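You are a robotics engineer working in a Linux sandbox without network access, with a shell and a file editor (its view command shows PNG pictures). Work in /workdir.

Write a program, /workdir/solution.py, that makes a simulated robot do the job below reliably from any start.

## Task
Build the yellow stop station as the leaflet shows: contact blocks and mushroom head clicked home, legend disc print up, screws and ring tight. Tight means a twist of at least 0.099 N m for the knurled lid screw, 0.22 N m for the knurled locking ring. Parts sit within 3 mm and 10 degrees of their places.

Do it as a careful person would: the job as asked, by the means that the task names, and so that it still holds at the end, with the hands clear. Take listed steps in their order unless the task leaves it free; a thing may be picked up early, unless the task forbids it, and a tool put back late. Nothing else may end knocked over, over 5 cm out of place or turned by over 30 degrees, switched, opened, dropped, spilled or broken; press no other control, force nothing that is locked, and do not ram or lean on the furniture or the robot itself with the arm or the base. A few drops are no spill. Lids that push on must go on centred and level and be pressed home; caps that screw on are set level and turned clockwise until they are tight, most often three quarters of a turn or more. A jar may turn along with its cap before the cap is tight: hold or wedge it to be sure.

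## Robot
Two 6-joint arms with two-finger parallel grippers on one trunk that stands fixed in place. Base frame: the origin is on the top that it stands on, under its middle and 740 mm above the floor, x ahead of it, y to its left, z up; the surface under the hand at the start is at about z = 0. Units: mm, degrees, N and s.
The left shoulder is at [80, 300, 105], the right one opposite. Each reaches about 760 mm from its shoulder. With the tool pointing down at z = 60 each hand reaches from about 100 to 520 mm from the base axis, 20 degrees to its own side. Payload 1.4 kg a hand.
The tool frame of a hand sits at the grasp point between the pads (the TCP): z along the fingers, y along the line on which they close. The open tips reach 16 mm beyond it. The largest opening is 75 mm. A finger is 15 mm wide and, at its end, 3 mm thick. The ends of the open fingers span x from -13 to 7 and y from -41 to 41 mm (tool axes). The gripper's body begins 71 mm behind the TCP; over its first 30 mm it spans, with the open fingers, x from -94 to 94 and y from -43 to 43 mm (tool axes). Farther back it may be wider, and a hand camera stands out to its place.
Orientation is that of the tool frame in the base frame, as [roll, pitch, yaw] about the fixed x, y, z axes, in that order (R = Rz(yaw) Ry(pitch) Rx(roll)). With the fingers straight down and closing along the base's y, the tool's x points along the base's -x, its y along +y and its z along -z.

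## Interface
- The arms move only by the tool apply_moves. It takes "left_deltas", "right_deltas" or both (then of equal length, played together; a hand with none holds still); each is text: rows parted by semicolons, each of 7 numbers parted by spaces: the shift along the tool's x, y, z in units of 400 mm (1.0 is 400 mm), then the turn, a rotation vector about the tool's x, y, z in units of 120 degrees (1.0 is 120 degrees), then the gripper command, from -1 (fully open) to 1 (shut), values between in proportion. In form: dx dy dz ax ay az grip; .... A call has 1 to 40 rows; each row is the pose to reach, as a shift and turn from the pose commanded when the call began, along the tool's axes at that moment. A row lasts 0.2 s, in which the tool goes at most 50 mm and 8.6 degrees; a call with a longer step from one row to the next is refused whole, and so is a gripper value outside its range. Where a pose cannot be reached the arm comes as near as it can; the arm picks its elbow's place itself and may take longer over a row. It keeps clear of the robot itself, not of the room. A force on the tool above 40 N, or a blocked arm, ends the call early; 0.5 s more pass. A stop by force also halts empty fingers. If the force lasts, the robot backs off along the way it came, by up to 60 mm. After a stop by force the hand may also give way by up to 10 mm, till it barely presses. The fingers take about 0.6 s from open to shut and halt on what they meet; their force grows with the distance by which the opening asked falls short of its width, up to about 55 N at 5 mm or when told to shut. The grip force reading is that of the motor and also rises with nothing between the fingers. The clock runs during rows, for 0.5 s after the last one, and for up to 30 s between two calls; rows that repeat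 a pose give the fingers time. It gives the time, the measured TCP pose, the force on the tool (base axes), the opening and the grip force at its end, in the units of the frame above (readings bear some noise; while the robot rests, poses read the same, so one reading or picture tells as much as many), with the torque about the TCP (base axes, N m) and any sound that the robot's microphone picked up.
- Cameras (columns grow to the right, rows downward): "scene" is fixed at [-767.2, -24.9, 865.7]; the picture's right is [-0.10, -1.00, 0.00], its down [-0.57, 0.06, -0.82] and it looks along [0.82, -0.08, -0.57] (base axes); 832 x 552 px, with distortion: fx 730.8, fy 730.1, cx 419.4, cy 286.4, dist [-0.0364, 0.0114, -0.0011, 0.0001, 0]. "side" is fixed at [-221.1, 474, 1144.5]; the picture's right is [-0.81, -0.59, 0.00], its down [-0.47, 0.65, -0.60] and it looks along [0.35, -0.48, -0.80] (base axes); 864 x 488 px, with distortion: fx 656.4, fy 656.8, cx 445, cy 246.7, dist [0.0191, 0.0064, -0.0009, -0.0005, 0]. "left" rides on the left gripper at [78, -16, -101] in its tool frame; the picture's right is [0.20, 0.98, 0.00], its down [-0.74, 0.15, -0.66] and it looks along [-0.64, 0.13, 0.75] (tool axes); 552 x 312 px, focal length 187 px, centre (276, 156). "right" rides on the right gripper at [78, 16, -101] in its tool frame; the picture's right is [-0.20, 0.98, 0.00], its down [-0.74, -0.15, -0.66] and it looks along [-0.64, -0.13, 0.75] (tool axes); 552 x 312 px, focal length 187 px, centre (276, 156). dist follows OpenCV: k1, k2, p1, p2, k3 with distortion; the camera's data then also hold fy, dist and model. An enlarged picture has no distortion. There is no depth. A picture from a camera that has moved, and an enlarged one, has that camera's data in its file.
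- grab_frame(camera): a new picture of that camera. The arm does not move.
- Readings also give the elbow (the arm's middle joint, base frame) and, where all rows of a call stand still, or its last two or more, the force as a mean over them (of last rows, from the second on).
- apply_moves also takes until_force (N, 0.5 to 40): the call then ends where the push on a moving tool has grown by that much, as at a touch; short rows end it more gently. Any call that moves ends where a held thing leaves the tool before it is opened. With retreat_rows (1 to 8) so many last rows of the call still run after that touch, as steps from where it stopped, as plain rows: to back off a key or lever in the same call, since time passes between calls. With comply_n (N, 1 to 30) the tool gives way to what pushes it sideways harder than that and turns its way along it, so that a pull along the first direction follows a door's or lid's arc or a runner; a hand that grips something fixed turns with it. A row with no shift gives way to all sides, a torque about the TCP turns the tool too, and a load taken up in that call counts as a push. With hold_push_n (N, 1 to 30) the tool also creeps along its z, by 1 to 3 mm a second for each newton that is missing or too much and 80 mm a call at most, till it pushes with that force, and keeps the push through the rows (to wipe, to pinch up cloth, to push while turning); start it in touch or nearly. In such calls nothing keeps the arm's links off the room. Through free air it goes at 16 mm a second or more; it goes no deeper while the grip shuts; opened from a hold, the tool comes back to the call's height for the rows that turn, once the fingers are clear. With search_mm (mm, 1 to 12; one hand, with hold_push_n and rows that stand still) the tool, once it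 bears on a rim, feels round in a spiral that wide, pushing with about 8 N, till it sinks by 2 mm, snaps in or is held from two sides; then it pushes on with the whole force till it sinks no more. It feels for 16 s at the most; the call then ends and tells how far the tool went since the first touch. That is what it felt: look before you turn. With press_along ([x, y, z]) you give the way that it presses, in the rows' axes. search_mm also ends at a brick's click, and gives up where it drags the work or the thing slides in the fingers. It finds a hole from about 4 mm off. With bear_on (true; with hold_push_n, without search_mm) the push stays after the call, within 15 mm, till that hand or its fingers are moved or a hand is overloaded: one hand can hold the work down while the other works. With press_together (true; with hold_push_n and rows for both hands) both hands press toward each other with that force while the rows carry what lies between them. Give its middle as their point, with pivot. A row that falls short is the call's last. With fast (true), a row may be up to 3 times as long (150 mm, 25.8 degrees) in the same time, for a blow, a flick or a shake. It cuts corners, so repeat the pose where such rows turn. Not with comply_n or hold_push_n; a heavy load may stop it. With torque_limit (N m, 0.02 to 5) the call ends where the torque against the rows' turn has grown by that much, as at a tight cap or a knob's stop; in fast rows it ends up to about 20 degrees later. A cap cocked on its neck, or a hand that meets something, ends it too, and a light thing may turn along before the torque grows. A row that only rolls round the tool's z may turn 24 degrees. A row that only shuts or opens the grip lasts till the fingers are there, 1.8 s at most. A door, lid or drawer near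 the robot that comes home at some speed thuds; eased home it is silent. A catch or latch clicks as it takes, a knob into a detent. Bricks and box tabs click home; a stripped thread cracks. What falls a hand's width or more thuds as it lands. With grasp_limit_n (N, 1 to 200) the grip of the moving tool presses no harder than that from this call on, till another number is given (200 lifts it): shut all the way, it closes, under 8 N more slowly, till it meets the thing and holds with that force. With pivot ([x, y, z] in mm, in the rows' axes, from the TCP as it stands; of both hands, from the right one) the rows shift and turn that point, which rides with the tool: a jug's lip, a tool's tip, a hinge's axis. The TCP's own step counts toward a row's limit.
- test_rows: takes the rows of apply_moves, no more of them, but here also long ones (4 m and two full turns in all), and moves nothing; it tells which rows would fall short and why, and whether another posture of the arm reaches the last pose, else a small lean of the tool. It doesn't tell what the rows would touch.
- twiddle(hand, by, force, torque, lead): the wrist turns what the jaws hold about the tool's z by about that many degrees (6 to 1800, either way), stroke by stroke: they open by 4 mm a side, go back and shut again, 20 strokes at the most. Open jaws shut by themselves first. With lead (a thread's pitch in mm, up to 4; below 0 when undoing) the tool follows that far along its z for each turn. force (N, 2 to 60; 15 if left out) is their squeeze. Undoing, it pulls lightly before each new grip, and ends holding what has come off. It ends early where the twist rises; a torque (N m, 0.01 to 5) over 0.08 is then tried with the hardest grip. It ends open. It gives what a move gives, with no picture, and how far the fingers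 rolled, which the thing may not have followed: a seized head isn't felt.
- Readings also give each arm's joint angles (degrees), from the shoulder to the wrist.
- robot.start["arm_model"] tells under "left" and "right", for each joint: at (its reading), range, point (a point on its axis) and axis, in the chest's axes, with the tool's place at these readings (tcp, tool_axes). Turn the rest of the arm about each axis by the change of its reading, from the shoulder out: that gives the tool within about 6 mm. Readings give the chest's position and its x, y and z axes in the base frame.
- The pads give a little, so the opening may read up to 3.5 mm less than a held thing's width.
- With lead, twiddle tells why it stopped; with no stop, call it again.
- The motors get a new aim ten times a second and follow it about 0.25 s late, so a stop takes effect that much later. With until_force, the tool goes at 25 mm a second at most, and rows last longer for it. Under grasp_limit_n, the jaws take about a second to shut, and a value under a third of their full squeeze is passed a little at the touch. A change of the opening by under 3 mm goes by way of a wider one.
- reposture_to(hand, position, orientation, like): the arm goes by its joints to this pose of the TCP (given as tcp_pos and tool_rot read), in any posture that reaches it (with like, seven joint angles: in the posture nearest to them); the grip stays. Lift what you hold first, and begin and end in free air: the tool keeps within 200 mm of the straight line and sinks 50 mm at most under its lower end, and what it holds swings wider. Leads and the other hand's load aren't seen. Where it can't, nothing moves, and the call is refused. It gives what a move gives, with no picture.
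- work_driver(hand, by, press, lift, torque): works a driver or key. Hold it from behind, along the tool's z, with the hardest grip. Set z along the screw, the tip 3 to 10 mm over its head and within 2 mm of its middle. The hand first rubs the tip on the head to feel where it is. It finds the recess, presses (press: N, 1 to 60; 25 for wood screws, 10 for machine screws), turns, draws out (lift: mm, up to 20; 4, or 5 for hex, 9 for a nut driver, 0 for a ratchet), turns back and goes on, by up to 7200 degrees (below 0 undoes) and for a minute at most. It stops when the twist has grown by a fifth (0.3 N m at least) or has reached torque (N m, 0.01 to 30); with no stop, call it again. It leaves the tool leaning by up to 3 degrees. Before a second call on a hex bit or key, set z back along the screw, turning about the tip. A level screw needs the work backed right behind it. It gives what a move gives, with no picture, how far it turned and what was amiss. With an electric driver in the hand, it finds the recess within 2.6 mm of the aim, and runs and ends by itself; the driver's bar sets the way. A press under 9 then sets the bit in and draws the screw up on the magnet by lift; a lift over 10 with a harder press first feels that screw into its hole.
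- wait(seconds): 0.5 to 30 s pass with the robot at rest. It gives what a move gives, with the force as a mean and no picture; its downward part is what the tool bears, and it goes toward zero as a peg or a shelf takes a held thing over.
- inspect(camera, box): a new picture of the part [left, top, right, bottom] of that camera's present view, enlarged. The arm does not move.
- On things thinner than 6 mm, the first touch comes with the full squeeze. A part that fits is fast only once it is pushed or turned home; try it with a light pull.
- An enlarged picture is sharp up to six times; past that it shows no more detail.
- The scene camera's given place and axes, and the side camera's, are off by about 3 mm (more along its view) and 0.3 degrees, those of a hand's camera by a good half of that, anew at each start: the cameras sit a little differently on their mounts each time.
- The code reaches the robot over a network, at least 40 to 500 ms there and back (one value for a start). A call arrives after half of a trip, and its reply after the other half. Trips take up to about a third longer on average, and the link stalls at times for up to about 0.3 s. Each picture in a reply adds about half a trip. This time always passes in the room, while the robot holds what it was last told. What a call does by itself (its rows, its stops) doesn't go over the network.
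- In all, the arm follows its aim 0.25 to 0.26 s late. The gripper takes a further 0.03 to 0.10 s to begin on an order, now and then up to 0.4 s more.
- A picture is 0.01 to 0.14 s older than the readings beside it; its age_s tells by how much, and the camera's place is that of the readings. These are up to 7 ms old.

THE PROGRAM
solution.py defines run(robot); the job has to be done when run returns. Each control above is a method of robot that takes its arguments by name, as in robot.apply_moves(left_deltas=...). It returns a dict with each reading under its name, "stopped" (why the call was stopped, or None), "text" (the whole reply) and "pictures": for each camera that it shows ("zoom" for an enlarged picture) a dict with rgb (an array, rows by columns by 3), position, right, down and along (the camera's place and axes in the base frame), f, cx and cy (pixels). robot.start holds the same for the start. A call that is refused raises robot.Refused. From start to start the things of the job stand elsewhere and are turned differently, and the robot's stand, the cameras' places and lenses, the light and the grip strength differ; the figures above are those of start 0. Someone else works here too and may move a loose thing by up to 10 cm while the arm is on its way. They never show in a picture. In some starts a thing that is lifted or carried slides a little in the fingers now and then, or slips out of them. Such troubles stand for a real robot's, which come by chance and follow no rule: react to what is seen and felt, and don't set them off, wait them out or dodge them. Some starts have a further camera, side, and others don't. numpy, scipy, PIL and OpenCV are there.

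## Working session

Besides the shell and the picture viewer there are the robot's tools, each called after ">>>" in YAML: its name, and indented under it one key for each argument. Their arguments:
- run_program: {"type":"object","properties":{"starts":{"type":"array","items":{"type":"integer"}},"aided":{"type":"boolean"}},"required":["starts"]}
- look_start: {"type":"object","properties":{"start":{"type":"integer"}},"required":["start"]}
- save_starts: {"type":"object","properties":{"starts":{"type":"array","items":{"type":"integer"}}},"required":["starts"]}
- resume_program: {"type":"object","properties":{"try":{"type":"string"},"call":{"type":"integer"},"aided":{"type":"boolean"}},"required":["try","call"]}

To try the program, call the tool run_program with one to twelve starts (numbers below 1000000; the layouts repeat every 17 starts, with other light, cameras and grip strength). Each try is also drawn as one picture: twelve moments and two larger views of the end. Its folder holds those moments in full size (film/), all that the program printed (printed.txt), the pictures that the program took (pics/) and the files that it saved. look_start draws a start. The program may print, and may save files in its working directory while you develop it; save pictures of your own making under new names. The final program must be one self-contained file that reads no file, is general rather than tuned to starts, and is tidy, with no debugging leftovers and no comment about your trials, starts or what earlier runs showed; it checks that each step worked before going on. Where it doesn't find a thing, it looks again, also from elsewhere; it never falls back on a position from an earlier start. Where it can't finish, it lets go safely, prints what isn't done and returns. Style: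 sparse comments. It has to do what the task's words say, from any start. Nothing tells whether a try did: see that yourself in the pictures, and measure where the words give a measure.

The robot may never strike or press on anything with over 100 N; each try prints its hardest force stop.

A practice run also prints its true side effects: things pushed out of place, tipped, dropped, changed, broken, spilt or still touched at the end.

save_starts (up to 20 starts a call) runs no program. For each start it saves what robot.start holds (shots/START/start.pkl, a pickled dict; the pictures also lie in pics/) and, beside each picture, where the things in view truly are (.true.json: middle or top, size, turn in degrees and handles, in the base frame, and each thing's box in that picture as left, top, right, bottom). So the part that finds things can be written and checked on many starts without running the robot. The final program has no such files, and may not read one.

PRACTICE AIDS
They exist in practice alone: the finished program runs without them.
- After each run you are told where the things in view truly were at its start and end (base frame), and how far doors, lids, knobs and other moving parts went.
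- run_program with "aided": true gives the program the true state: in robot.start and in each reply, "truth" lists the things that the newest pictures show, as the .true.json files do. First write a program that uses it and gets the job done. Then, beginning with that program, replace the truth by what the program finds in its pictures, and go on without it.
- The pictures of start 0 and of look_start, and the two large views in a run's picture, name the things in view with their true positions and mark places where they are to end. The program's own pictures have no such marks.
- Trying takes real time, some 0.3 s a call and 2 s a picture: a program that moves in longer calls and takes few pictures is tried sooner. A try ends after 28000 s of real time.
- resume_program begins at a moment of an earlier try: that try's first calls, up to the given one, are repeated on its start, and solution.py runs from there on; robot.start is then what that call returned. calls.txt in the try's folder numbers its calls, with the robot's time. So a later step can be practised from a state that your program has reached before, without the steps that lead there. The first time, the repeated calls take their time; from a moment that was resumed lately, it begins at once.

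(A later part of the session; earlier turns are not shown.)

```bash
cd /workdir && cat src/h_search.py src/i_survey.py
```

```text
# ---------------------------------------------------------------------------------------------- finding things

LEAFLET_PRINT = [(153, 0, 235), (-48, 0, 143), (-149, 0, 138), (56, 0, 111), (-100, 0, 61), (102, 0, 48)]  # yellow
HUES = dict(red="red", green="green", yellow="yellow", brass="yellow", lemon="yellow")
CELL = 3.0
CELLS = np.stack(np.meshgrid(np.arange(-120, 780, CELL), np.arange(-750, 750, CELL)), -1)


def table_tone(view, eye):
    """The features of the table, which is the bluest large surface."""
    f = view.sample_at(move(inv(eye), np.insert(CELLS[50:-50:3, 40:-60:3], 2, 0, -1)), view.features, np.nan)
    f = f[~np.isnan(f[..., 0])] if np.isfinite(f[..., 0]).sum() > 50 else view.features[::8, ::8].reshape(-1, 3)
    f = f[f[:, 0] >= np.percentile(f[:, 0], 30)]
    warmth = f[:, 1] + f[:, 2]
    return np.median(f[warmth < np.percentile(warmth, 15) + 0.1], 0)


def colour_classes(view, tone):
    light, a, b = np.moveaxis(view.features - tone, -1, 0)
    plain, grey = (abs(a - 0.1) < 0.35) & (abs(b - 0.15) < 0.45), 1.9 * a + 2.7 * b
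    light = light - np.percentile(np.r_[light[plain & (grey < 0.3) & (light > -0.7)], 0], 60)
    grey, dim = np.clip(grey / 0.5 - 0.3, 0, 1), np.clip(-light / 0.5 - 0.3, 0, 1)
    maps = dict(red=(a > 0.7) & (a > 0.95 * b), yellow=(b > 0.65) & (a < 0.95 * b) & (a > -0.3), green=a < -0.45,
                dark=plain * np.clip(-light / 0.4 - 1.4, 0, 1), drab=plain * np.maximum(dim, 0.7 * grey),
                grey=plain * grey * (light > -0.6), table=plain * (grey < 0.7) * (dim < 0.7))
    return {name: image.astype(np.float32) for name, image in maps.items()}


def overview(camera):
    view = camera.shoot()
    camera.tone = table_tone(view, camera.eye)
    return view, colour_classes(view, camera.tone)


def leaflet_pose(cameras):
    """Searches the pose in which the leaflet's print and its lower edge match what the cameras show."""
    spots = move(LEAFLET_BOARD, LEAFLET_PRINT)
    sheet = move(LEAFLET_BOARD, [(x, 0, z) for x in (-200, -20, 200) for z in (12, 90, 190)])
    front = np.array([(x, -112, 0) for x in (-205, -100, 0, 100, 205)])
    sights = [(*overview(camera), inv(camera.eye)) for camera in cameras]

    def match(x, y, yaw, blur):
        poses, scores = shift(x, y) @ turn("z", yaw), []
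        for view, maps, seen in sights:
            maps = cv2.GaussianBlur(np.dstack([maps["yellow"], maps["table"]]), (0, 0), blur)
            on, beside, ahead = (view.sample_at(move(seen @ poses, p), maps, 0) for p in (spots, sheet, front))
            scores.append(np.sqrt(on[..., 0]).mean(1) - beside.sum(2).mean(1) / 2 + ahead[..., 1].mean(1) / 3)
        return np.array(scores)

    guesses = np.array([(r * np.cos(a), r * np.sin(a), np.degrees(a) - 90 + turned) for r in range(360, 800, 20)
                        for a in np.arange(-0.9, 0.9, 20 / r) for turned in range(-70, 71, 7)])
    for step, blur in ((8, 7), (3, 4), (1, 2.5)):
        best = guesses[(np.maximum(match(*guesses.T, blur), 0)**2).sum(0).argmax()]
        guesses = best + np.array(list(itertools.product(range(-3, 4), repeat=3))) * [step, step, step / 3]
    log("  leaflet", best, match(*best[:, None], 2.5).ravel())  #dbg
    return shift(*best[:2]) @ turn("z", best[2]) if match(*best[:, None], 2.5).max() > 0.72 else None


def holder_pose(cameras, disc):
    """The pose of the holder under the disc in which its top covers least of what looks like table."""
    poses = shift(*disc.pose[:2, 3]) @ turn("z", np.arange(0, 360, 2)) @ inv(PEG)
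    top, score = [(x, y, 18) for x in range(-75, 10, 6) for y in (-16, -8, 0, 8, 16)], 0
    for camera in cameras:
        view, maps = overview(camera)
        score += view.sample_at(move(inv(camera.eye) @ poses, top), maps["drab"] - maps["table"], 0).mean(1)
    return poses[score.argmax()]


def worth_a_look(world, points):
    """Which points of the table the hands can reach and nothing fixed stands on."""
    x, y, _ = np.moveaxis(points, -1, 0)
    fine = (np.hypot(x - 60, abs(y) - 300) < 720) & (np.hypot(x, y) > 62) & (x > -60)
    fine &= (abs(x - 55) > 42) | (abs(abs(y) - 300) > 105)
    if not world.station.lost:
        fine &= norm(points - world.station.middle, axis=-1) < 560
    if not world.leaflet.lost:
        along, behind, _ = np.moveaxis(move(inv(world.leaflet.pose), points), -1, 0)
        fine &= behind < np.where(abs(along) < 210, -85, 80)
    return fine


def hidden(camera, spot):
    """Whether the robot itself stands in the way to a spot."""
    eye = camera.eye[:3, 3]
    balls = [(move(MAST[2].pose, np.outer(range(-300, 260, 30), [0, 0, 1])), np.full(19, 28))]
    for arm in camera.world.arms:
        centres, radii = arm_balls(arm, arm.joints[None], arm.gap)
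        balls.append((centres[0, :4], radii[:4]) if arm is camera else (centres[0], radii))
    centres, radii = (np.concatenate(column) for column in zip(*balls))
    share = np.clip((centres - eye) @ (spot - eye) / norm(spot - eye)**2, 0, 1)
    return (norm(eye + np.outer(share, spot - eye) - centres, axis=1) < 0.8 * radii).any()


def likely_spots(camera, view, maps, kind, fallen):
    """Places with a patch of the kind's colour and size that no known thing accounts for, the likeliest first."""
    world, (colour, material, height, radius) = camera.world, kind.sign
    points = np.insert(CELLS, 2, height, -1)
    patch, table = (view.sample_at(move(inv(camera.eye), points), maps[name], 0) for name in (colour, "table"))
    inner, outer = (cv2.GaussianBlur(patch, (0, 0), k * radius / CELL) for k in (0.6, 1.5))
    floor = 0.6 * (norm(points - world.station.middle, axis=2) < 120) if fallen and not world.station.lost else 0
    score = (inner - outer) * np.clip(cv2.GaussianBlur(table, (0, 0), 2 * radius / CELL) * 4 - 0.8, floor, 1)
    size = int(2 * radius / CELL) | 1
    peaks = (score > (0.04 if kind is RING else 0.12)) & (score == cv2.dilate(score, np.ones((size, size))))
    spots = points[peaks][np.argsort(-score[peaks])]
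    vague = [thing for thing in world.known() if thing.kind.sign and camera.doubt(thing) > 2.5]
    for spot in spots[worth_a_look(world, spots)]:
        ground = camera.behind(spot, *vague)[1]
        apart = HUES.get(ground) != HUES.get(material) or ground == "steel"
        if (ground == "table" or fallen and apart and ground != "finger") and not hidden(camera, spot):
            yield spot


def silhouette(kind, pixels, size, band):
    """A template that weighs the patch of the kind's colour against a band round it."""
    image = np.zeros(size, np.uint8)
    for solid, corners in zip(kind.model.solids, np.split(pixels, kind.model.firsts)):
        if solid.weight > 0:
            hull = cv2.convexHull(np.int32(corners * 8))
            cv2.fillConvexPoly(image, hull, 1 + (solid.material == kind.sign.material), shift=3)
    patch = np.float32(image == 2)
    rim = cv2.dilate(patch, np.ones((2 * band + 1,) * 2)) * (image == 0)
    return patch / (patch.sum() + 1) - rim / (rim.sum() + 1)


def hunches(camera, view, maps, kind, spot, rests):
    """Poses near a spot in which the kind's silhouette covers its colour well, each with its score and rest."""
    (colour, _, _, radius), eye, seen = kind.sign, camera.eye, inv(camera.eye)
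    scale = view.focal / move(seen, [spot])[0, 2]
    shrink = min(1.0, (0.7 if radius > 20 else 1.4) / scale)
    reach, half = (int(scale * shrink * mm) for mm in (20 + 0.5 * radius, 1.5 * (kind.model.size + 5)))
    centre = view.project(move(seen, [spot]))[0]
    image = cv2.warpAffine(cv2.GaussianBlur(maps[colour], (0, 0), 0.4 / shrink),
                           np.c_[shrink * np.eye(2), half + reach - shrink * centre], (2 * (half + reach),) * 2)

    def aimed(pose, pixel):
        middle, way = move(pose, [kind.model.middle])[0], eye[:3, :3] @ view.rays([pixel])[0]
        return shift(*eye[:3, 3] + way * (middle[2] - eye[2, 3]) / way[2] - middle) @ pose

    for rest in rests:
        found = []
        for pose in kind.yaws(rest, 15) @ rest:
            pixels = (view.project(move(seen @ aimed(pose, centre), kind.model.points)) - centre) * shrink + half
            template = silhouette(kind, np.clip(pixels, -999, 999), (2 * half, 2 * half), max(2, int(4 * scale * shrink)))
            _, score, _, corner = cv2.minMaxLoc(cv2.matchTemplate(image, template, cv2.TM_CCORR))
            found.append((score, aimed(pose, centre + (np.array(corner) - reach) / shrink), rest))
        scores = np.array([score for score, _, _ in found])
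        peaks = (scores >= np.roll(scores, 1)) & (scores >= np.roll(scores, -1)) & (scores > 0.2)
        yield from (found[k] for k in np.flatnonzero(peaks))


def identify(camera, view, maps, kind, spot, others, fallen=False):
    """How a kind of thing near a spot explains the view best: a merit up to 1, its pose, and its rest if it has one."""
    def judge(score, pose, rest, doubt, handicap):
        guess, doubt = inv(camera.eye) @ pose, doubt + camera.belief.predict(camera.terms(pose))
        fit = Fit(view, kind.model, guess, doubt, others, guess)
        fit = fit if rest is not None else Fit(view, kind.model, fit.pose, doubt, others, fit.pose)
        debug_hunch(view, kind, score, fit, camera.eye)  #dbg
        cover = min(score / (0.8 if kind.sign.material in HUES else 0.5), 1)
        seen = fit.support > 0.55 and fit.length > 2.2 * kind.model.size
        return seen * ((2 * fit.support + cover) / 3 - handicap), camera.eye @ fit.pose, rest

    def best(rests, count):
        return sorted(hunches(camera, view, maps, kind, spot, rests), key=lambda hunch: -hunch[0])[:count]

    verdicts = [(0, None, None)]
    for number, rest in enumerate(kind.rests[:None if fallen else 1]):
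        verdicts += [judge(score, pose, rest, spread(pose, 3, 1.5, 0.5, 8), 0.02 * (number > 0))
                     for score, pose, _ in best([rest], 4)]
    if fallen and max(merit for merit, _, _ in verdicts) < 0.88:
        floor = max(camera.behind(spot, *(t for t in camera.world.things if t.kind is kind))[0][2], 0)
        verdicts += [judge(score, pose, None, spread(pose, 4, 8, 12, 12), 0.1)
                     for score, pose, _ in best(kind.tumbles(floor if floor < 100 else 0), 12)]
    return max(verdicts, key=lambda verdict: verdict[0])


def levelled(kind, pose, rest):
    """The nearest pose in which a kind of thing lies in that rest."""
    pose = max(pose @ kind.turns, key=lambda M: M[2, :3] @ rest[2, :3]) @ inv(rest)
    return shift(*pose[:2, 3]) @ turn("z", np.degrees(np.arctan2(pose[1, 0], pose[0, 0]))) @ rest


def nearest_like(kind, pose, reference):
    return max(pose @ kind.turns, key=lambda M: np.trace(inv(M) @ reference))


def recognise(camera, kind, spot):
    """Takes a close picture of a spot. If a thing of that kind is there, it is measured and returned."""
    world, view = camera.world, camera.shoot_at([spot], 25 + kind.model.size)
    things = [t for t in world.things if t.kind is kind and not t.hand]
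    near = [t for t in things if not t.lost and norm((t.middle - spot)[:2]) < 3 * camera.doubt(t) + 25]
    lost = sorted((t for t in things if t.lost), key=lambda t: not t.fallen)
    maps, others = colour_classes(view, camera.tone), camera.around(*near)
    merit, pose, rest = identify(camera, view, maps, kind, spot, others, any(t.fallen for t in near or lost))
    debug_recognise(camera, view, kind, spot, others, pose, merit, rest)  #dbg
    rivals = [other for other in (HEAD, RED_BLOCK) if other is not kind and kind.sign.colour == "red"]
    if merit < 0.7 or any(identify(camera, view, maps, other, spot, others)[0] > merit for other in rivals):
        return None
    middle = move(pose, [kind.model.middle])[0]
    near = [t for t in near if norm((t.middle - middle)[:2]) < 3 * camera.doubt(t) + 20]
    thing = min(near, key=lambda t: norm(t.middle - middle), default=lost[0] if lost else None)
    if thing is None or Space(world, world.arms[0], [thing]).distance(middle[None], np.zeros(1))[0] < 0:
        return None
    guess = pose if rest is None else levelled(kind, pose, rest)
    if not thing.lost:
        guess = nearest_like(kind, guess, thing.pose)
        error = untwist(inv(guess) @ thing.pose)
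        alike = norm(error[3:]) < 25 and (rest is None) == thing.askew and abs(guess[2, 3] - thing.pose[2, 3]) < 15
        if alike and camera.measure(view, thing, nearest_like(kind, pose, guess)):
            return thing
        thing.lose()
    guess = guess if thing.last is None else nearest_like(kind, guess, thing.last)
    thing.put(guess, spread(guess, 40, *((20, 15) if rest is None else (0.2, 0.1)), 20), askew=rest is None)
    if camera.measure(view, thing, nearest_like(kind, pose, guess)):
        return thing
    thing.anchor = None
    return None


def scan(camera, misses=None):
    """Forgets the things that the camera shows to be gone, and looks for those that are missing.
    misses gathers where a kind was sought in vain, so that further scans get on to other spots."""
    world, (view, maps), misses = camera.world, overview(camera), [] if misses is None else misses
    for thing in world.known():
        if thing.kind.sign and thing.kind is not RING and not thing.hand:
            points = thing.middle + (3 * camera.doubt(thing) + 6) * (np.indices((7, 7, 7)).reshape(3, 1, -1).T / 3 - 1)
            if view.sample_at(move(inv(camera.eye), points), maps["table"], 0).min() > 0.9:
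                log("  GONE", thing.kind.name, thing.middle, camera.name)  #dbg
                thing.lose()
    for kind in dict.fromkeys(thing.kind for thing in world.things if thing.kind.sign):
        things, tries = [t for t in world.things if t.kind is kind and not t.hand], 3
        spots = likely_spots(camera, view, maps, kind, any(t.lost and t.fallen for t in things))
        while tries and any(t.lost or camera.doubt(t) > 2.5 for t in things):
            spot = next(spots, None)
            if spot is None:
                break
            eyes = [eye for other, place, eye in misses if other is kind and norm(place - spot) < 15]
            if len(eyes) < 3 and all(norm(eye - camera.eye[:3, 3]) > 40 for eye in eyes):
                if recognise(camera, kind, spot) is None:
                    misses.append((kind, spot, camera.eye[:3, 3]))
                    tries -= 1
# ---------------------------------------------------------------------------------------------- looking round

PARTS = [BASE, LID, DISC, HEAD, RED_BLOCK, RED_BLOCK, GREEN_BLOCK, SCREW, SCREW, GROMMET, GROMMET, RING]
LOOKOUTS = np.array([(0, -15, 100, 85, 90, 0), (0, 8, 78, 80, 90, 0), (0, 25, 55, 75, 90, 0), (0, -5, 98, 87, 90, 100),
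                     (0, -5, 98, 87, 90, -100)], float)
SWING = np.eye(6)[0]


class World:
    def __init__(self, robot):
        self.robot, self.belief = robot, Belief()
        self.arms = [Arm(self, side) for side in ("right", "left")]
        self.fixed = [Camera(self, name) for name in ("scene", "side") if name in robot.start["pictures"]]
        self.things = [Thing(self.belief, kind) for kind in PARTS + [HOLDER, LEAFLET]]
        self.station, self.holder, self.leaflet = self.things[0], self.things[-2], self.things[-1]
        self.ground = [SHOULDER[arm.name][:2] for arm in self.arms] + [np.zeros(2)]
        self.visited = [arm_balls(arm, arm.joints[None], arm.gap) for arm in self.arms]
        self.filled, self.latched, self.popped = [], [], False
        self.setbacks, self.rng = 0, np.random.default_rng(0)

    def whims(self, shape):
        """Random costs that grow while a step keeps failing, so that it is tried in other ways."""
        return 1.5 * min(self.setbacks, 4) * self.rng.random(shape)

    def known(self):
        return [thing for thing in self.things if not thing.lost]

    def other(self, arm):
        return self.arms[arm is self.arms[0]]

    @property
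    def nearest_arm(self):
        return min(self.arms, key=lambda arm: norm(self.station.middle - SHOULDER[arm.name]))


def find_leaflet(world, cameras):
    """Places the leaflet, and a wall behind it that keeps the arms from going further than where they began."""
    pose = leaflet_pose(cameras)
    if pose is not None:
        back = max([85] + [(move(inv(pose), balls[0])[:, 1] + radii).max() + 3 for balls, radii in world.visited])
        world.leaflet.put(pose, np.eye(6))
        world.leaflet.bodies = LEAFLET.bodies + [slab(-900, 900, back, 500, 0, 900)]
    return pose is not None


def park(arm):
    """Tucks an arm in, then swings it as far aside as there is known to be room."""
    swings = np.arange(30, -31, -6) * np.sign(SHOULDER[arm.name][1])
    goals = TUCKED + np.outer(np.r_[arm.joints[0], swings], SWING)
    room = Space(arm.world, arm).clearance(goals, arm.gap)
    aside = goals[1 + room[1:].argmax()]
    if abs(arm.joints - aside).max() > 7:
        if room[0] > 10 and abs(arm.joints - goals[0]).max() > 7:
            arm.travel(goals[0])
        if not arm.world.leaflet.lost:
            arm.travel(aside)


def sight(arm, q, points):
    """How well the hand camera would show each point from each posture, from 0 to 1."""
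    tools = np.array([arm.pose_at(joints) for joints in q])
    X = move(inv(tools @ arm.bracket), points)
    u, v = np.moveaxis(arm.whole.project(X) / arm.whole.size * 2 - 1, -1, 0)
    return (abs(u) < 0.85) * (v > -0.85) * (v < np.where(abs(u) < 0.5, -0.15, 0.5)) * np.exp(-norm(X, axis=2) / 350)


def lookouts(world, points, count):
    """Moves the hands to one posture after another that shows most of the points not seen yet, and yields them."""
    wanted, shapes = np.ones(len(points)), [TUCKED] if world.leaflet.lost else LOOKOUTS
    postures = np.array([q + swing * SWING for q in shapes for swing in range(-90, 91, 15)])
    for _ in range(count):
        gains = np.array([sight(arm, postures, points) * (1 if arm.met else 0.4) for arm in world.arms])
        for arm, gain in zip(world.arms, gains):
            gain[Space(world, arm).clearance(postures, 75, arm.cargo) < 18] = 0
            gain[(postures[:, 0] * np.sign(SHOULDER[arm.name][1]) > 0) & world.leaflet.lost] = 0
        side, k = np.unravel_index((gains @ wanted).argmax(), gains.shape[:2])
        if not gains[side, k].any():
            return
        wanted *= 1 - np.minimum(2.2 * gains[side, k], 0.9)
        world.arms[side].travel(postures[k], 75)
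        yield world.arms[side]


def search(world, things):
    """Looks from one place after another, first where they were last, until the things are found."""
    def stations():
        yield from world.fixed
        for thing in things:
            if thing.lost and thing.last is not None:
                yield from lookouts(world, np.indices((5, 5, 1)).reshape(3, -1).T * 45.0 - [90, 90, 0]
                                    + [*thing.last[:2, 3], 10], 2)
        points = np.insert(CELLS[::12, ::12].reshape(-1, 2), 2, 10, 1)
        for k, arm in enumerate(lookouts(world, points[worth_a_look(world, points)], 10)):
            yield from [arm] + (world.fixed if k % 3 == 0 else [])

    cameras, misses = stations(), []
    while any(thing.lost for thing in things):
        camera = next(cameras, None)
        if camera is None:
            for thing in things:
                thing.fallen |= thing.lost and bool(thing.kind.grasps)
            return False
        scan(camera, misses)
    return True


def find_station(world):
    if not search(world, [world.station]):
        raise Trouble("the base is not to be seen")


def vantages(arm, point, stands):
    """Moves the hand to look down on a point from some sides and heights, as far as it can, and yields it each time."""
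    out = point - SHOULDER[arm.name]
    for yaw, height in stands:
        poses = np.array([shift(*point) @ shift(z=height) @ turn("z", np.degrees(np.arctan2(out[1], out[0])))
                          @ turn("y", 180 - lean) @ turn("z", -yaw) @ shift(z=-back)
                          for back in (0, 60) for lean in (15, 30, 45, 60)])
        q = arm.joints_for(poses)
        q = q[((q > LOWEST + 2) & (q < HIGHEST - 2)).all(1)]
        q = q[Space(arm.world, arm).clearance(q, arm.gap, arm.cargo) > 15]
        if len(q):
            arm.travel(q[0])
            yield arm


def meet(world, arm):
    """Learns an arm's errors by looking at its fingers, and at the station from several sides."""
    station = world.station
    park(world.other(arm))
    for gap in (75, 40):
        arm.open(gap)
        arm.find_fingers()
    above = station.pose[:3, 3] + [0, 0, station.model.points[:, 2].max() / 2]
    for _ in vantages(arm, above, ((0, 130), (60, 100), (-60, 100), (0, 80))):
        arm.met |= arm.measure(arm.view_of(station, border=25 + 2 * arm.doubt(station)), station)
        scan(arm)
        if station.lost:
            break
    if not arm.met:
        raise Trouble(f"the {arm.name} hand doesn't see the base")


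def find_holder(world):
    """Places the holder under the disc that lies on its peg."""
    holder, disc = world.holder, next((t for t in world.known() if t.kind is DISC and not t.hand), None)
    if disc is None or abs(disc.pose[2, 3] - DISC.rests[0][2, 3]) > 5 or disc.fallen:
        return
    if holder.lost or norm((holder.pose @ PEG - disc.pose)[:2, 3]) > 10:
        holder.anchor = None
        cameras = world.fixed + list(lookouts(world, [disc.middle], 1))
        pose = holder_pose(cameras, disc)
        holder.put(pose, spread(pose, 2, 0.2, 0.1, 3))
        poses, views = pose @ PEG @ turn("z", np.arange(-18, 19, 4)) @ inv(PEG), [c.view_of(holder, border=30) for c in cameras]
        support, pose = max((camera.best_of(view, holder, poses, spread(pose, 3, 2, 0.5, 2))
                             for camera, view in zip(cameras, views)), key=lambda fit: fit[0])
        if support > HOLDER.least:
            holder.put(levelled(HOLDER, pose, np.eye(4)), spread(pose, 2, 0.2, 0.1, 3))


def survey(world):
    """Finds what stands on the table. Parts that stay missing are sought again when their turn comes."""
    find_leaflet(world, world.fixed)
    for camera in world.fixed:
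        scan(camera)
    for arm in world.arms:
        arm.open(10)
        park(arm)
    find_station(world)
    meet(world, world.nearest_arm)
    ahead = [(x, y, 150) for x in (450, 550, 650) for y in range(-100, 200, 50)]
    if world.leaflet.lost and not any(find_leaflet(world, world.fixed + [hand]) for hand in lookouts(world, ahead, 5)):
        raise Trouble("the leaflet is not to be seen")
    search(world, [thing for thing in world.things if thing.kind.sign])
    find_holder(world)
    world.ground += [thing.pose[:2, 3] for thing in world.known()]
```

```bash
cd /workdir && cat src/j_handling.py src/k_job.py
```

```text
# ---------------------------------------------------------------------------------------------- handling parts


def confirm(arm, *things, border=8.0):
    """Measures things anew from where the hand is. One that isn't where it should be is given up for lost."""
    view = arm.view_of(*things, border=border)
    for thing in things:
        if arm.measure(view, thing) or thing.hand and find_in_hand(arm):
            continue
        if thing.hand:
            arm.chances = 0
        else:
            thing.lose()
        raise Trouble(f"the {thing.kind.name} is not where it should be")


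def find_in_hand(arm, *hunches):
    """Looks for the held part wherever it may have slid or swung to between the pads."""
    thing, view = arm.load, arm.view_of(arm.load, border=25)
    slips = [PADS @ shift(x, 0, z) @ turn("y", angle) @ inv(PADS)
             for x, z in ((0, 0), (6, 0), (-6, 0), (0, 6), (0, -6)) for angle in range(-45, 46, 15)]
    poses = [arm.pose @ local for local in hunches] + [arm.pose @ slip @ thing.local for slip in slips]
    support, pose = arm.best_of(view, thing, poses, spread(thing.pose, 3, 3, 8, 8) * thing.free + 0.01 * np.eye(6))
    if support > thing.kind.least:
        thing.put(inv(arm.pose) @ pose, thing.leeway / 9, arm)
    return support > thing.kind.least and arm.measure(view, thing)


def withdraw(arm, rise=12.0):
    """Lifts the hand till what it holds is clear, then draws it back along its fingers, as far as the arm reaches."""
    space, best = Space(arm.world, arm), (-np.inf, ())
    for more, stages in itertools.product((0, 12, 24, 36), (slice(2, 4), slice(2, 3), slice(1, 2))):
        poses = approach(arm.pose, rise + more)[stages]
        q = arm.joints_for(poses)
        if ((q > LOWEST - 2) & (q < HIGHEST + 2)).all():
            room = space.clearance(np.linspace(q[0], q[-1], 4), arm.gap, arm.cargo).min()
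            best = max(best, (min(room, 4) + stages.stop - more / 30, poses), key=lambda way: way[0])
    if len(best[1]):
        arm.glide(*best[1])


def take(arm, thing, tool):
    """Notes that the shut fingers have drawn the part between them."""
    seen = untwist(inv(arm.pose @ PADS) @ thing.pose @ tool @ PADS)
    local = PADS @ twist(seen * [1, 0, 1, 0, 1, 0]) @ inv(tool @ PADS)
    thing.put(local, between_pads(local, [0.7, 0.3, 0.7, 0.7, 1.5, 1]), arm)
    arm.load = thing


def let_go(arm, wider):
    thing, pose, arm.load = arm.load, arm.load.pose, None
    thing.put(pose, spread(pose, 1, 1, 1, 2))
    arm.open(arm.gap + wider)


def pick(world, arm, thing, grasp, makeshift):
    def goal(stage=0):
        return approach(bent(thing.pose @ grasp.pose, *makeshift, gap, grasp.give))[stage]

    gap = opening(grasp, makeshift[0])
    park(world.other(arm))
    arm.travel(goal(3), gap)
    planned = goal()
    if recognise(arm, thing.kind, thing.middle) is not thing and not thing.lost:
        confirm(arm, thing, border=20)
    if thing.lost or norm(untwist(inv(planned) @ goal()) * [1, 1, 1, 0.6, 0.6, 0.6]) > 9:
        raise Trouble(f"the {thing.kind.name} has been moved")
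    arm.glide(goal(2))
    for _ in range(3):
        arm.settle(goal(2), 8)
        confirm(arm, thing)
        if norm((arm.pose - goal(2))[:2, 3]) < 1.5:
            break
    if arm.lowest_tip(goal())[2] < 1.5 and abs(goal()[2, 1]) < 0.2:
        arm.feel_table(goal())
    arm.sink(goal())
    for _ in range(3):
        log("  at grasp", (arm.pose - goal())[:3, 3])  #dbg
        if norm((arm.pose - goal())[:3, 3] * [0.5, 0.5, 1]) < 1.3:
            break
        arm.settle(goal(), 6)
    if norm((arm.pose - goal())[:3, 3]) > 5.5:
        raise Trouble(f"the hand doesn't get to the {thing.kind.name}")
    if abs(goal()[2, 1]) > 0.2:
        gap = grasp.width + 2.5
        arm.open(gap)
        arm.sink(shift(z=-2.5) @ goal())
        log("  deeper", (arm.pose - goal())[:3, 3], untwist(inv(arm.pose @ PADS) @ thing.pose @ grasp.pose @ PADS))  #dbg
    arm.shut()
    log("  shut", arm.gap, grasp.width, arm.reply[arm.name + "_grasp_force"])  #dbg
    where, as_it_lay = arm.pose, inv(arm.pose) @ thing.pose
    if -2.4 < arm.gap - grasp.width < 1.5 + abs(makeshift[0]) / 6:
        take(arm, thing, grasp.pose)
        withdraw(arm)
        if arm.measure(arm.view_of(thing), thing) or find_in_hand(arm, as_it_lay):
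            return
        arm.glide(shift(z=12) @ where)
        arm.sink(where)
        arm.load = None
    thing.lose(fallen=True)
    arm.open(opening(grasp, makeshift[0]))
    raise Trouble(f"the {thing.kind.name} was not grasped")


def set_down(world, arm, pose):
    def goal(stage=0):
        return approach(pose @ inv(thing.local))[stage]

    thing, kind = arm.load, arm.load.kind
    arm.travel(goal(3))
    if not arm.measure(arm.view_of(thing), thing):
        find_in_hand(arm)
    arm.glide(goal(2))
    arm.sink(shift(z=-0.5) @ goal())
    let_go(arm, 10)
    withdraw(arm)
    rests = [nearest_like(kind, levelled(kind, thing.pose, rest), thing.pose) for rest in kind.rests]
    rest = min(rests, key=lambda rest: norm(untwist(inv(rest) @ thing.pose)))
    thing.fallen |= norm(untwist(inv(rest) @ thing.pose) / [3, 3, 3, 10, 10, 10]) > 1
    thing.put(rest, spread(rest, 2, 0.2, 0.1, 3))
    if recognise(arm, kind, thing.middle) is not thing and not thing.lost:
        thing.fallen = True
        confirm(arm, thing, border=20)


def fetch(world, kind, places):
    """Gets a part into a hand so that it can go into one of the places, by way of the table if need be."""
    for _ in range(8):
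        find_station(world)
        arm = next((arm for arm in world.arms if arm.load), None)
        if arm is None:
            things = [thing for thing in world.things if thing.kind is kind]
            for camera in world.fixed:
                scan(camera)
            search(world, things + [world.station])
            things = [thing for thing in things if not thing.lost]
            if not things or world.station.lost:
                raise Missing(f"the {kind.name} or the base is not to be seen")
            find_holder(world)
            thing = min(things, key=lambda thing: norm(thing.middle - world.station.middle))
            arm, grasp, makeshift, direct = choose_grasp(world, thing, places)
            if not arm.met:
                meet(world, arm)
                continue
            arm.chances = 3 * direct
            pick(world, arm, thing, grasp, makeshift)
        place, like = choose_place(world, arm, places) if arm.chances > 0 else (None, None)
        if place:
            return arm, place, like
        set_down(world, arm, choose_stopover(world, arm, places))
    raise Trouble(f"the {kind.name} can't be grasped as it has to be")


def recover(world):
    """Gets the hands clear after a step that went wrong."""
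    for arm in world.arms:
        with contextlib.suppress(Trouble):
            if arm.grip == 1 and not arm.load:
                arm.open(arm.gap + 8)
            if arm.pose[2, 3] < 70 or Space(world, arm).clearance(arm.joints[None], arm.gap)[0] < 10:
                withdraw(arm, 20)
            if arm.met:
                scan(arm)


def insist(world, step, *arguments, tries=9):
    """Does a step, and again if it goes wrong."""
    for world.setbacks in itertools.count():
        try:
            return step(world, *arguments)
        except Trouble as trouble:
            tries -= 3 if isinstance(trouble, Missing) else 1
            print(f"{trouble}; {'trying again' if tries > 0 else 'giving up'}")
            log("TROUBLE", trouble, "t=%.0f" % max(arm.reply["clock"] for arm in world.arms))  #dbg
            recover(world)
            if tries <= 0:
                raise
# ---------------------------------------------------------------------------------------------- the job

SLOTS = [Place(shift(x, 0, 13.9), 0, 6.1, 50, 12, 14) for x in (-17, 0, 17)]
NOTCHES = [Place(shift(x, 0, 23.4), 11.5, 18.6, 37, 12, 0) for x in (-35.6, 35.6)]
LID_PLACE = Place(shift(z=43), 0, 5, 22, 12, 15)
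HOLES = [Place(shift(s * 28, s * 27, 77), 14, 33.6, 42, 40, 0) for s in (1, -1)]
DISC_PLACE = Place(shift(z=77), 7.5, 14.3, 33, 12, 0)
RING_PLACE = Place(shift(z=79), 9.5, 12.3, 31, 5, 0)
HEAD_PLACE = Place(shift(z=92.7), 0, 9.8, 18, 12, 20)
STEPS = [(RED_BLOCK, SLOTS[::2]), (GREEN_BLOCK, SLOTS[1:2]), (RED_BLOCK, SLOTS[::2]), (GROMMET, NOTCHES),
         (GROMMET, NOTCHES), (LID, [LID_PLACE]), (SCREW, HOLES), (SCREW, HOLES), (DISC, [DISC_PLACE]),
         (RING, [RING_PLACE]), (HEAD, [HEAD_PLACE])]

# Width and height of the pinch, how high the part stands on the start of its thread, the turn from there to its
# seat, and the twist in N m to leave it with.
Thread = collections.namedtuple("Thread", "width height start angle twist")
THREADS = {SCREW: Thread(15.4, 4, 3, 1450, 0.19), RING: Thread(31.3, 3, 9.5, 2160, 0.3)}
ROLL_FRICTION = SLACK[5] * STIFFNESS[5]


def offset(world, thing, place):
    """How a part stands to its place: the shift of its lowest point and its turn."""
    seat, foot = world.station.pose @ place.pose, shift(z=thing.model.points[:, 2].min())
    return untwist(inv(seat @ foot) @ nearest_like(thing.kind, thing.pose, seat) @ foot)


def align(world, arm, place, goal, aim):
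    """Brings the held part in line with its place, or beside it by aim, just above where it enters."""
    thing = arm.load
    for count in range(8):
        arm.settle(goal(place.entry + 4, aim))
        thing.loosen(np.diag(np.square([0.05, 0.05, 0.05, 0.1, 0.1, 0.1])))
        confirm(arm, world.station, thing)
        miss = offset(world, thing, place)
        log("  miss", miss)  #dbg
        if norm(miss[:2] - aim) < 0.7 + 0.2 * count and abs(miss[3:5 if thing.kind.round else 6]).max() < 1.3:
            return
    raise Trouble(f"the {thing.kind.name} doesn't come in line with its place")


def lower(world, arm, place, goal, aim, effort):
    """Lets the held part down into its place and presses it home if it needs that. Tells whether it got there."""
    thing = arm.load
    for height in [place.entry - 8] * (place.entry > place.release + 12) + [place.release]:
        arm.sink(goal(height + 1 - 2 * effort, aim))
        if place.force:
            arm.press(thing.pose[:3, 3], effort * place.force)
        confirm(arm, world.station, thing)
        miss = offset(world, thing, place)
        log("  lowered", height, miss, arm.clicked)  #dbg
        if miss[2] > (height + place.entry) / 2 + 2 * arm.clicked or norm(miss[:2]) > 6:
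            return False
        aim = miss[:2]
    return True


def clicked_home(arm, place):
    """Whether a part that has been pressed down was heard to click, if need be under more force, or resists a pull."""
    for effort in (1.5, 2):
        if not arm.clicked:
            arm.press(arm.load.pose[:3, 3], effort * place.force)
    before = arm.pose[2, 3]
    if not arm.clicked:
        arm.press(arm.load.pose[:3, 3], -6)
    return arm.pose[2, 3] < before + 3


def insert(world, arm, place, like):
    """Takes the held part down into its place. Where it sticks, it is lifted and aimed nearer or farther, as that
    is the direction in which the camera measures worst."""
    def goal(height, aside=(0, 0)):
        return world.station.pose @ shift(*aside, height) @ place.pose @ like @ inv(thing.local)

    def rise(height):
        arm.glide(shift(z=goal(height)[2, 3] - arm.pose[2, 3]) @ arm.pose)

    thing = arm.load
    arm.travel(goal(place.clear + 3))
    confirm(arm, world.station, thing, border=15)
    arm.settle(goal(place.clear + 3), 6)
    confirm(arm, world.station, thing)
    arm.glide(goal(place.clear), goal(place.entry + 5), speed=0.2)
    try:
        for farther, effort in ((0, 1), (1, 1), (-1, 1.3), (2, 1.3), (-2, 1.6)):
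            ray = (thing.middle - arm.eye[:3, 3]) @ world.station.pose[:3, :3]
            aim, arm.clicked = farther * ray[:2] / (0.6 * norm(ray) + abs(ray[2])), False
            align(world, arm, place, goal, aim)
            if lower(world, arm, place, goal, aim, effort):
                if not place.force or thing.kind is LID or clicked_home(arm, place):
                    return
            rise(place.entry + 5)
        raise Trouble(f"the {thing.kind.name} doesn't go in")
    except Trouble:
        if arm.load:
            rise(place.clear)
        raise


def height_of(world, arm, thing, place):
    """How high a loose part stands above its place; inf if it isn't seen in line with it."""
    seat = nearest_like(thing.kind, world.station.pose @ place.pose, thing.pose)
    thing.put(seat, thing.leeway)
    view = arm.view_of(world.station, thing, border=12)
    arm.measure(view, world.station)
    seat, heights = nearest_like(thing.kind, world.station.pose @ place.pose, seat), np.arange(0, place.entry + 2, 2.5)
    support, pose = arm.best_of(view, thing, shift(z=heights) @ seat,
                                np.diag(np.square([0.5, 0.5, 1.2, 1.5, 1.5, 1])), 0.05 * (heights > 4))
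    thing.put(pose, spread(pose, 1, 1, 1, 2))
    log("  height", thing.kind.name, "%.2f" % support, offset(world, thing, place))  #dbg
    return offset(world, thing, place)[2] if support > thing.kind.least - 0.1 else np.inf


def stands_below(world, arm, thing, place, limit):
    """Whether a loose part is in its place below a height, as seen from where the hand is or else from elsewhere."""
    views = itertools.chain([arm], vantages(arm, (world.station.pose @ place.pose)[:3, 3], ((0, 70), (50, 70), (-50, 70))))
    return any(height_of(world, arm, thing, place) < limit for _ in views)


def put_in(world, kind, places):
    """Fetches a part and leaves it in one of the places, a threaded one on the start of its thread."""
    arm, place, like = fetch(world, kind, places)
    thing = arm.load
    arm.chances -= 1
    insert(world, arm, place, like)
    let_go(arm, 7)
    released = arm.pose
    withdraw(arm, 20)
    if place.force:
        top = move(world.station.pose @ place.pose, [(0, 0, kind.model.solids[0].points[:, 2].max())])[0]
        tips_on_top = frame(released[:3, :3], top) @ shift(np.clip(60 * released[2, 0], -6, 6), 0, -TIP)
        world.latched.append((arm, inv(world.station.pose) @ tips_on_top, place.force))
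    if kind is GROMMET and 2.5 < height_of(world, arm, thing, place) < place.entry - 2:
        arm.open(8)
        arm.glide(shift(z=14) @ released)
        arm.sink(shift(z=-4) @ released)
        withdraw(arm, 20)
    limit = 4 + (THREADS[kind].start if kind in THREADS else 0)
    if not place.force and kind is not RING and not stands_below(world, arm, thing, place, limit):
        thing.lose(fallen=True)
        raise Trouble(f"the {kind.name} has not dropped into its place")
    return thing, place


def press_home(world):
    """Presses with the fingertips on every part that has been clicked in and isn't covered yet."""
    find_station(world)
    for arm, tool, force in world.latched:
        park(world.other(arm))
        arm.travel(shift(z=20) @ world.station.pose @ tool, 14)
        confirm(arm, world.station, border=15)
        arm.settle(shift(z=6) @ world.station.pose @ tool)
        arm.sink(shift(z=-1) @ world.station.pose @ tool)
        arm.press((arm.pose @ PADS)[:3, 3], 1.3 * force)
        withdraw(arm)
    world.popped = False


def widest_stroke(world, arm, thing, place, thread):
    """Pinches about a part's axis, 3 degrees apart, that make a wide clockwise turn with as little lean as there is
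    room for, and at which of them the hand can come and go."""
    space, gap, strokes = Space(world, arm, [thing]), thread.width + 9, []
    for lean in range(0, 31, 6):
        tools = np.array([place.pose @ pinch(thread.height, azimuth, lean) for azimuth in range(180, -180, -3)])
        free, entry = (space.strain(np.stack([shift(z=up) @ world.station.pose @ tools for up in ups]), gap)
                       for ups in ((-1, 5), (0, 10, 20)))
        order = np.roll(np.arange(len(free)), -free.argmax())
        runs = [list(run) for ok, run in itertools.groupby(order, lambda k: free[k] < 4) if ok]
        strokes += [(len(run) - 1.5 * lean, tools[run], entry[run].argmin()) for run in runs
                    if len(run) > 20 and entry[run].min() < 5]
    if not strokes:
        raise Trouble(f"there is no room to turn the {thing.kind.name}")
    log("  strokes", [(round(leaning(s[1] @ inv(turn("z", 0)))[0]), len(s[1]), s[0]) for s in strokes])  #dbg
    return max(strokes, key=lambda stroke: stroke[0])[1:]


def wring(arm, path, twist):
    """Turns on in small steps, with the hardest grip and bearing down, and tells whether the twist was reached."""
    lead, felt = arm.lead(arm.pose[:3, 3], 8), []
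    arm.shut()
    arm.send(path[0] + np.outer([0.3, 0.7, 1], lead))
    for joints in path[1:]:
        arm.send([joints + lead])
        felt.append(arm.reply[arm.name + "_ft_torque"][2] - ROLL_FRICTION)
        if len(felt) > 3 and min(np.mean(felt[-4:]), felt[-1]) > twist or len(felt) > 9 and max(felt) < 0.4 * twist:
            break
    log("  wring", np.array(felt), "z %.1f" % arm.pose[2, 3])  #dbg
    arm.send(np.linspace(arm.commanded, arm.joints, 3)[1:])
    return np.mean(felt[-4:]) > twist


def screw_down(world, thing, place):
    """Runs a part down its thread stroke by stroke and tightens it."""
    def joints(poses, up=0.0):
        return arm.joints_for(shift(z=up) @ world.station.pose @ poses)

    def swing(start, end):
        """Takes the open fingers from one pinch of the stroke to another."""
        arm.open(gap)
        if start != end:
            arm.send(arm.rows_along(joints(tools[np.linspace(start, end, abs(end - start) + 1, dtype=int)], 1), 3.4), fast=True)

    def reached():
        return abs(joints(tools)[:, 5] - arm.joints[5]).argmin()

    thread, limit, turned = THREADS[thing.kind], 0.1, 0
    find_station(world)
    arm = world.nearest_arm
    park(world.other(arm))
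    (tools, entry), gap = widest_stroke(world, arm, thing, place, thread), thread.width + 9
    arm.open(gap)
    arm.travel(joints(tools[entry], 20))
    confirm(arm, world.station, border=15)
    arm.settle(shift(z=20) @ world.station.pose @ tools[entry], 6)
    arm.sink(world.station.pose @ tools[entry], 20)
    swing(entry, 0)
    for _ in range(20 + thread.angle // len(tools)):
        arm.shut(28)
        if abs(arm.gap - thread.width) > 4:
            raise Trouble(f"the {thing.kind.name} is not between the fingers")
        free = arm.send(arm.rows_along(joints(tools, -1), 3.4), fast=True, torque_limit=limit)
        turned += 3 * reached()
        log("  stroke", turned, free, arm.gap, arm.reply[arm.name + "_ft_torque"], "t=%.0f" % arm.reply["clock"])  #dbg
        swing(reached(), 0)
        world.station.loosen(spread(world.station.pose, 0.3, 0, 0, 0.5))
        arm.measure(arm.view_of(world.station), world.station)
        if free and turned < 1.2 * thread.angle:
            continue
        arm.settle(world.station.pose @ tools[0], 6)
        tight = wring(arm, joints(np.array([blend(a, b, share) for a, b in zip(tools[:20], tools[1:]) for share in (0, 0.5)])), thread.twist)
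        swing(reached(), entry if tight else 0)
        if tight:
            arm.glide(shift(z=20) @ arm.pose)
            if stands_below(world, arm, thing, place, 4 + thread.start / 3):
                return
            raise Trouble(f"the {thing.kind.name} has jammed above its seat")
        if turned > 1.7 * thread.angle:
            break
        limit += 0.02
        arm.settle(world.station.pose @ tools[0], 6)
    raise Trouble(f"the {thing.kind.name} doesn't get tight")


def join(world, thing, place):
    """Makes a part that is in its place a part of the station."""
    station, solids, sign = world.station, world.station.model.solids, world.station.kind.sign
    if thing.kind is LID:
        solids, sign = [solids[0], box(-37, 37, -36, 36, 10, 43, "black", weight=0)], LID.sign._replace(height=68)
        station.loosen(spread(station.pose, 0.5, 1, 0.5, 0.5))
        world.latched = []
    station.kind = Kind(BASE.name, solids + [solid.moved(place.pose) for solid in thing.model.solids],
                        station.bodies + carried(thing.bodies, place.pose), sign, 2, least=BASE.least)
    station.model, station.bodies = station.kind.model, station.kind.bodies
    station.loosen(spread(station.pose, 0.3, 0, 0, 0.3))
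    world.things.remove(thing)
    world.filled.append(place)


def vacant(world, places):
    """The places that are still free. The slots are filled from the near end, as the fingers are broad on the far side."""
    places = [place for place in places if not any(place is filled for filled in world.filled)]
    places.sort(key=lambda place: norm((world.station.pose @ place.pose)[:3, 3] - SHOULDER[world.nearest_arm.name]))
    return places if world.filled else places[:1]


def assemble(world):
    for kind, places in STEPS[len(world.filled):]:
        thing, place = insist(world, put_in, kind, vacant(world, places))
        if kind in THREADS:
            insist(world, screw_down, thing, place, tries=3)
        join(world, thing, place)
        if world.popped:
            insist(world, press_home, tries=3)
        checkpoint(world, "DONE " + kind.name)  #dbg


def stand_clear(world):
    """Sets down whatever a hand still holds and takes both hands away."""
    for arm in world.arms:
        with contextlib.suppress(Trouble):
            if arm.load:
                set_down(world, arm, choose_stopover(world, arm, STEPS[len(world.filled)][1]))
        with contextlib.suppress(Trouble):
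            park(arm)


def run(robot):
    world = World(robot)
    try:
        insist(world, survey, tries=3)
        assemble(world)
    except Exception as trouble:
        missing = ", ".join(kind.name for kind, _ in STEPS[len(world.filled):])
        print(f"Not done, as {trouble}: {missing}")
    stand_clear(world)
```

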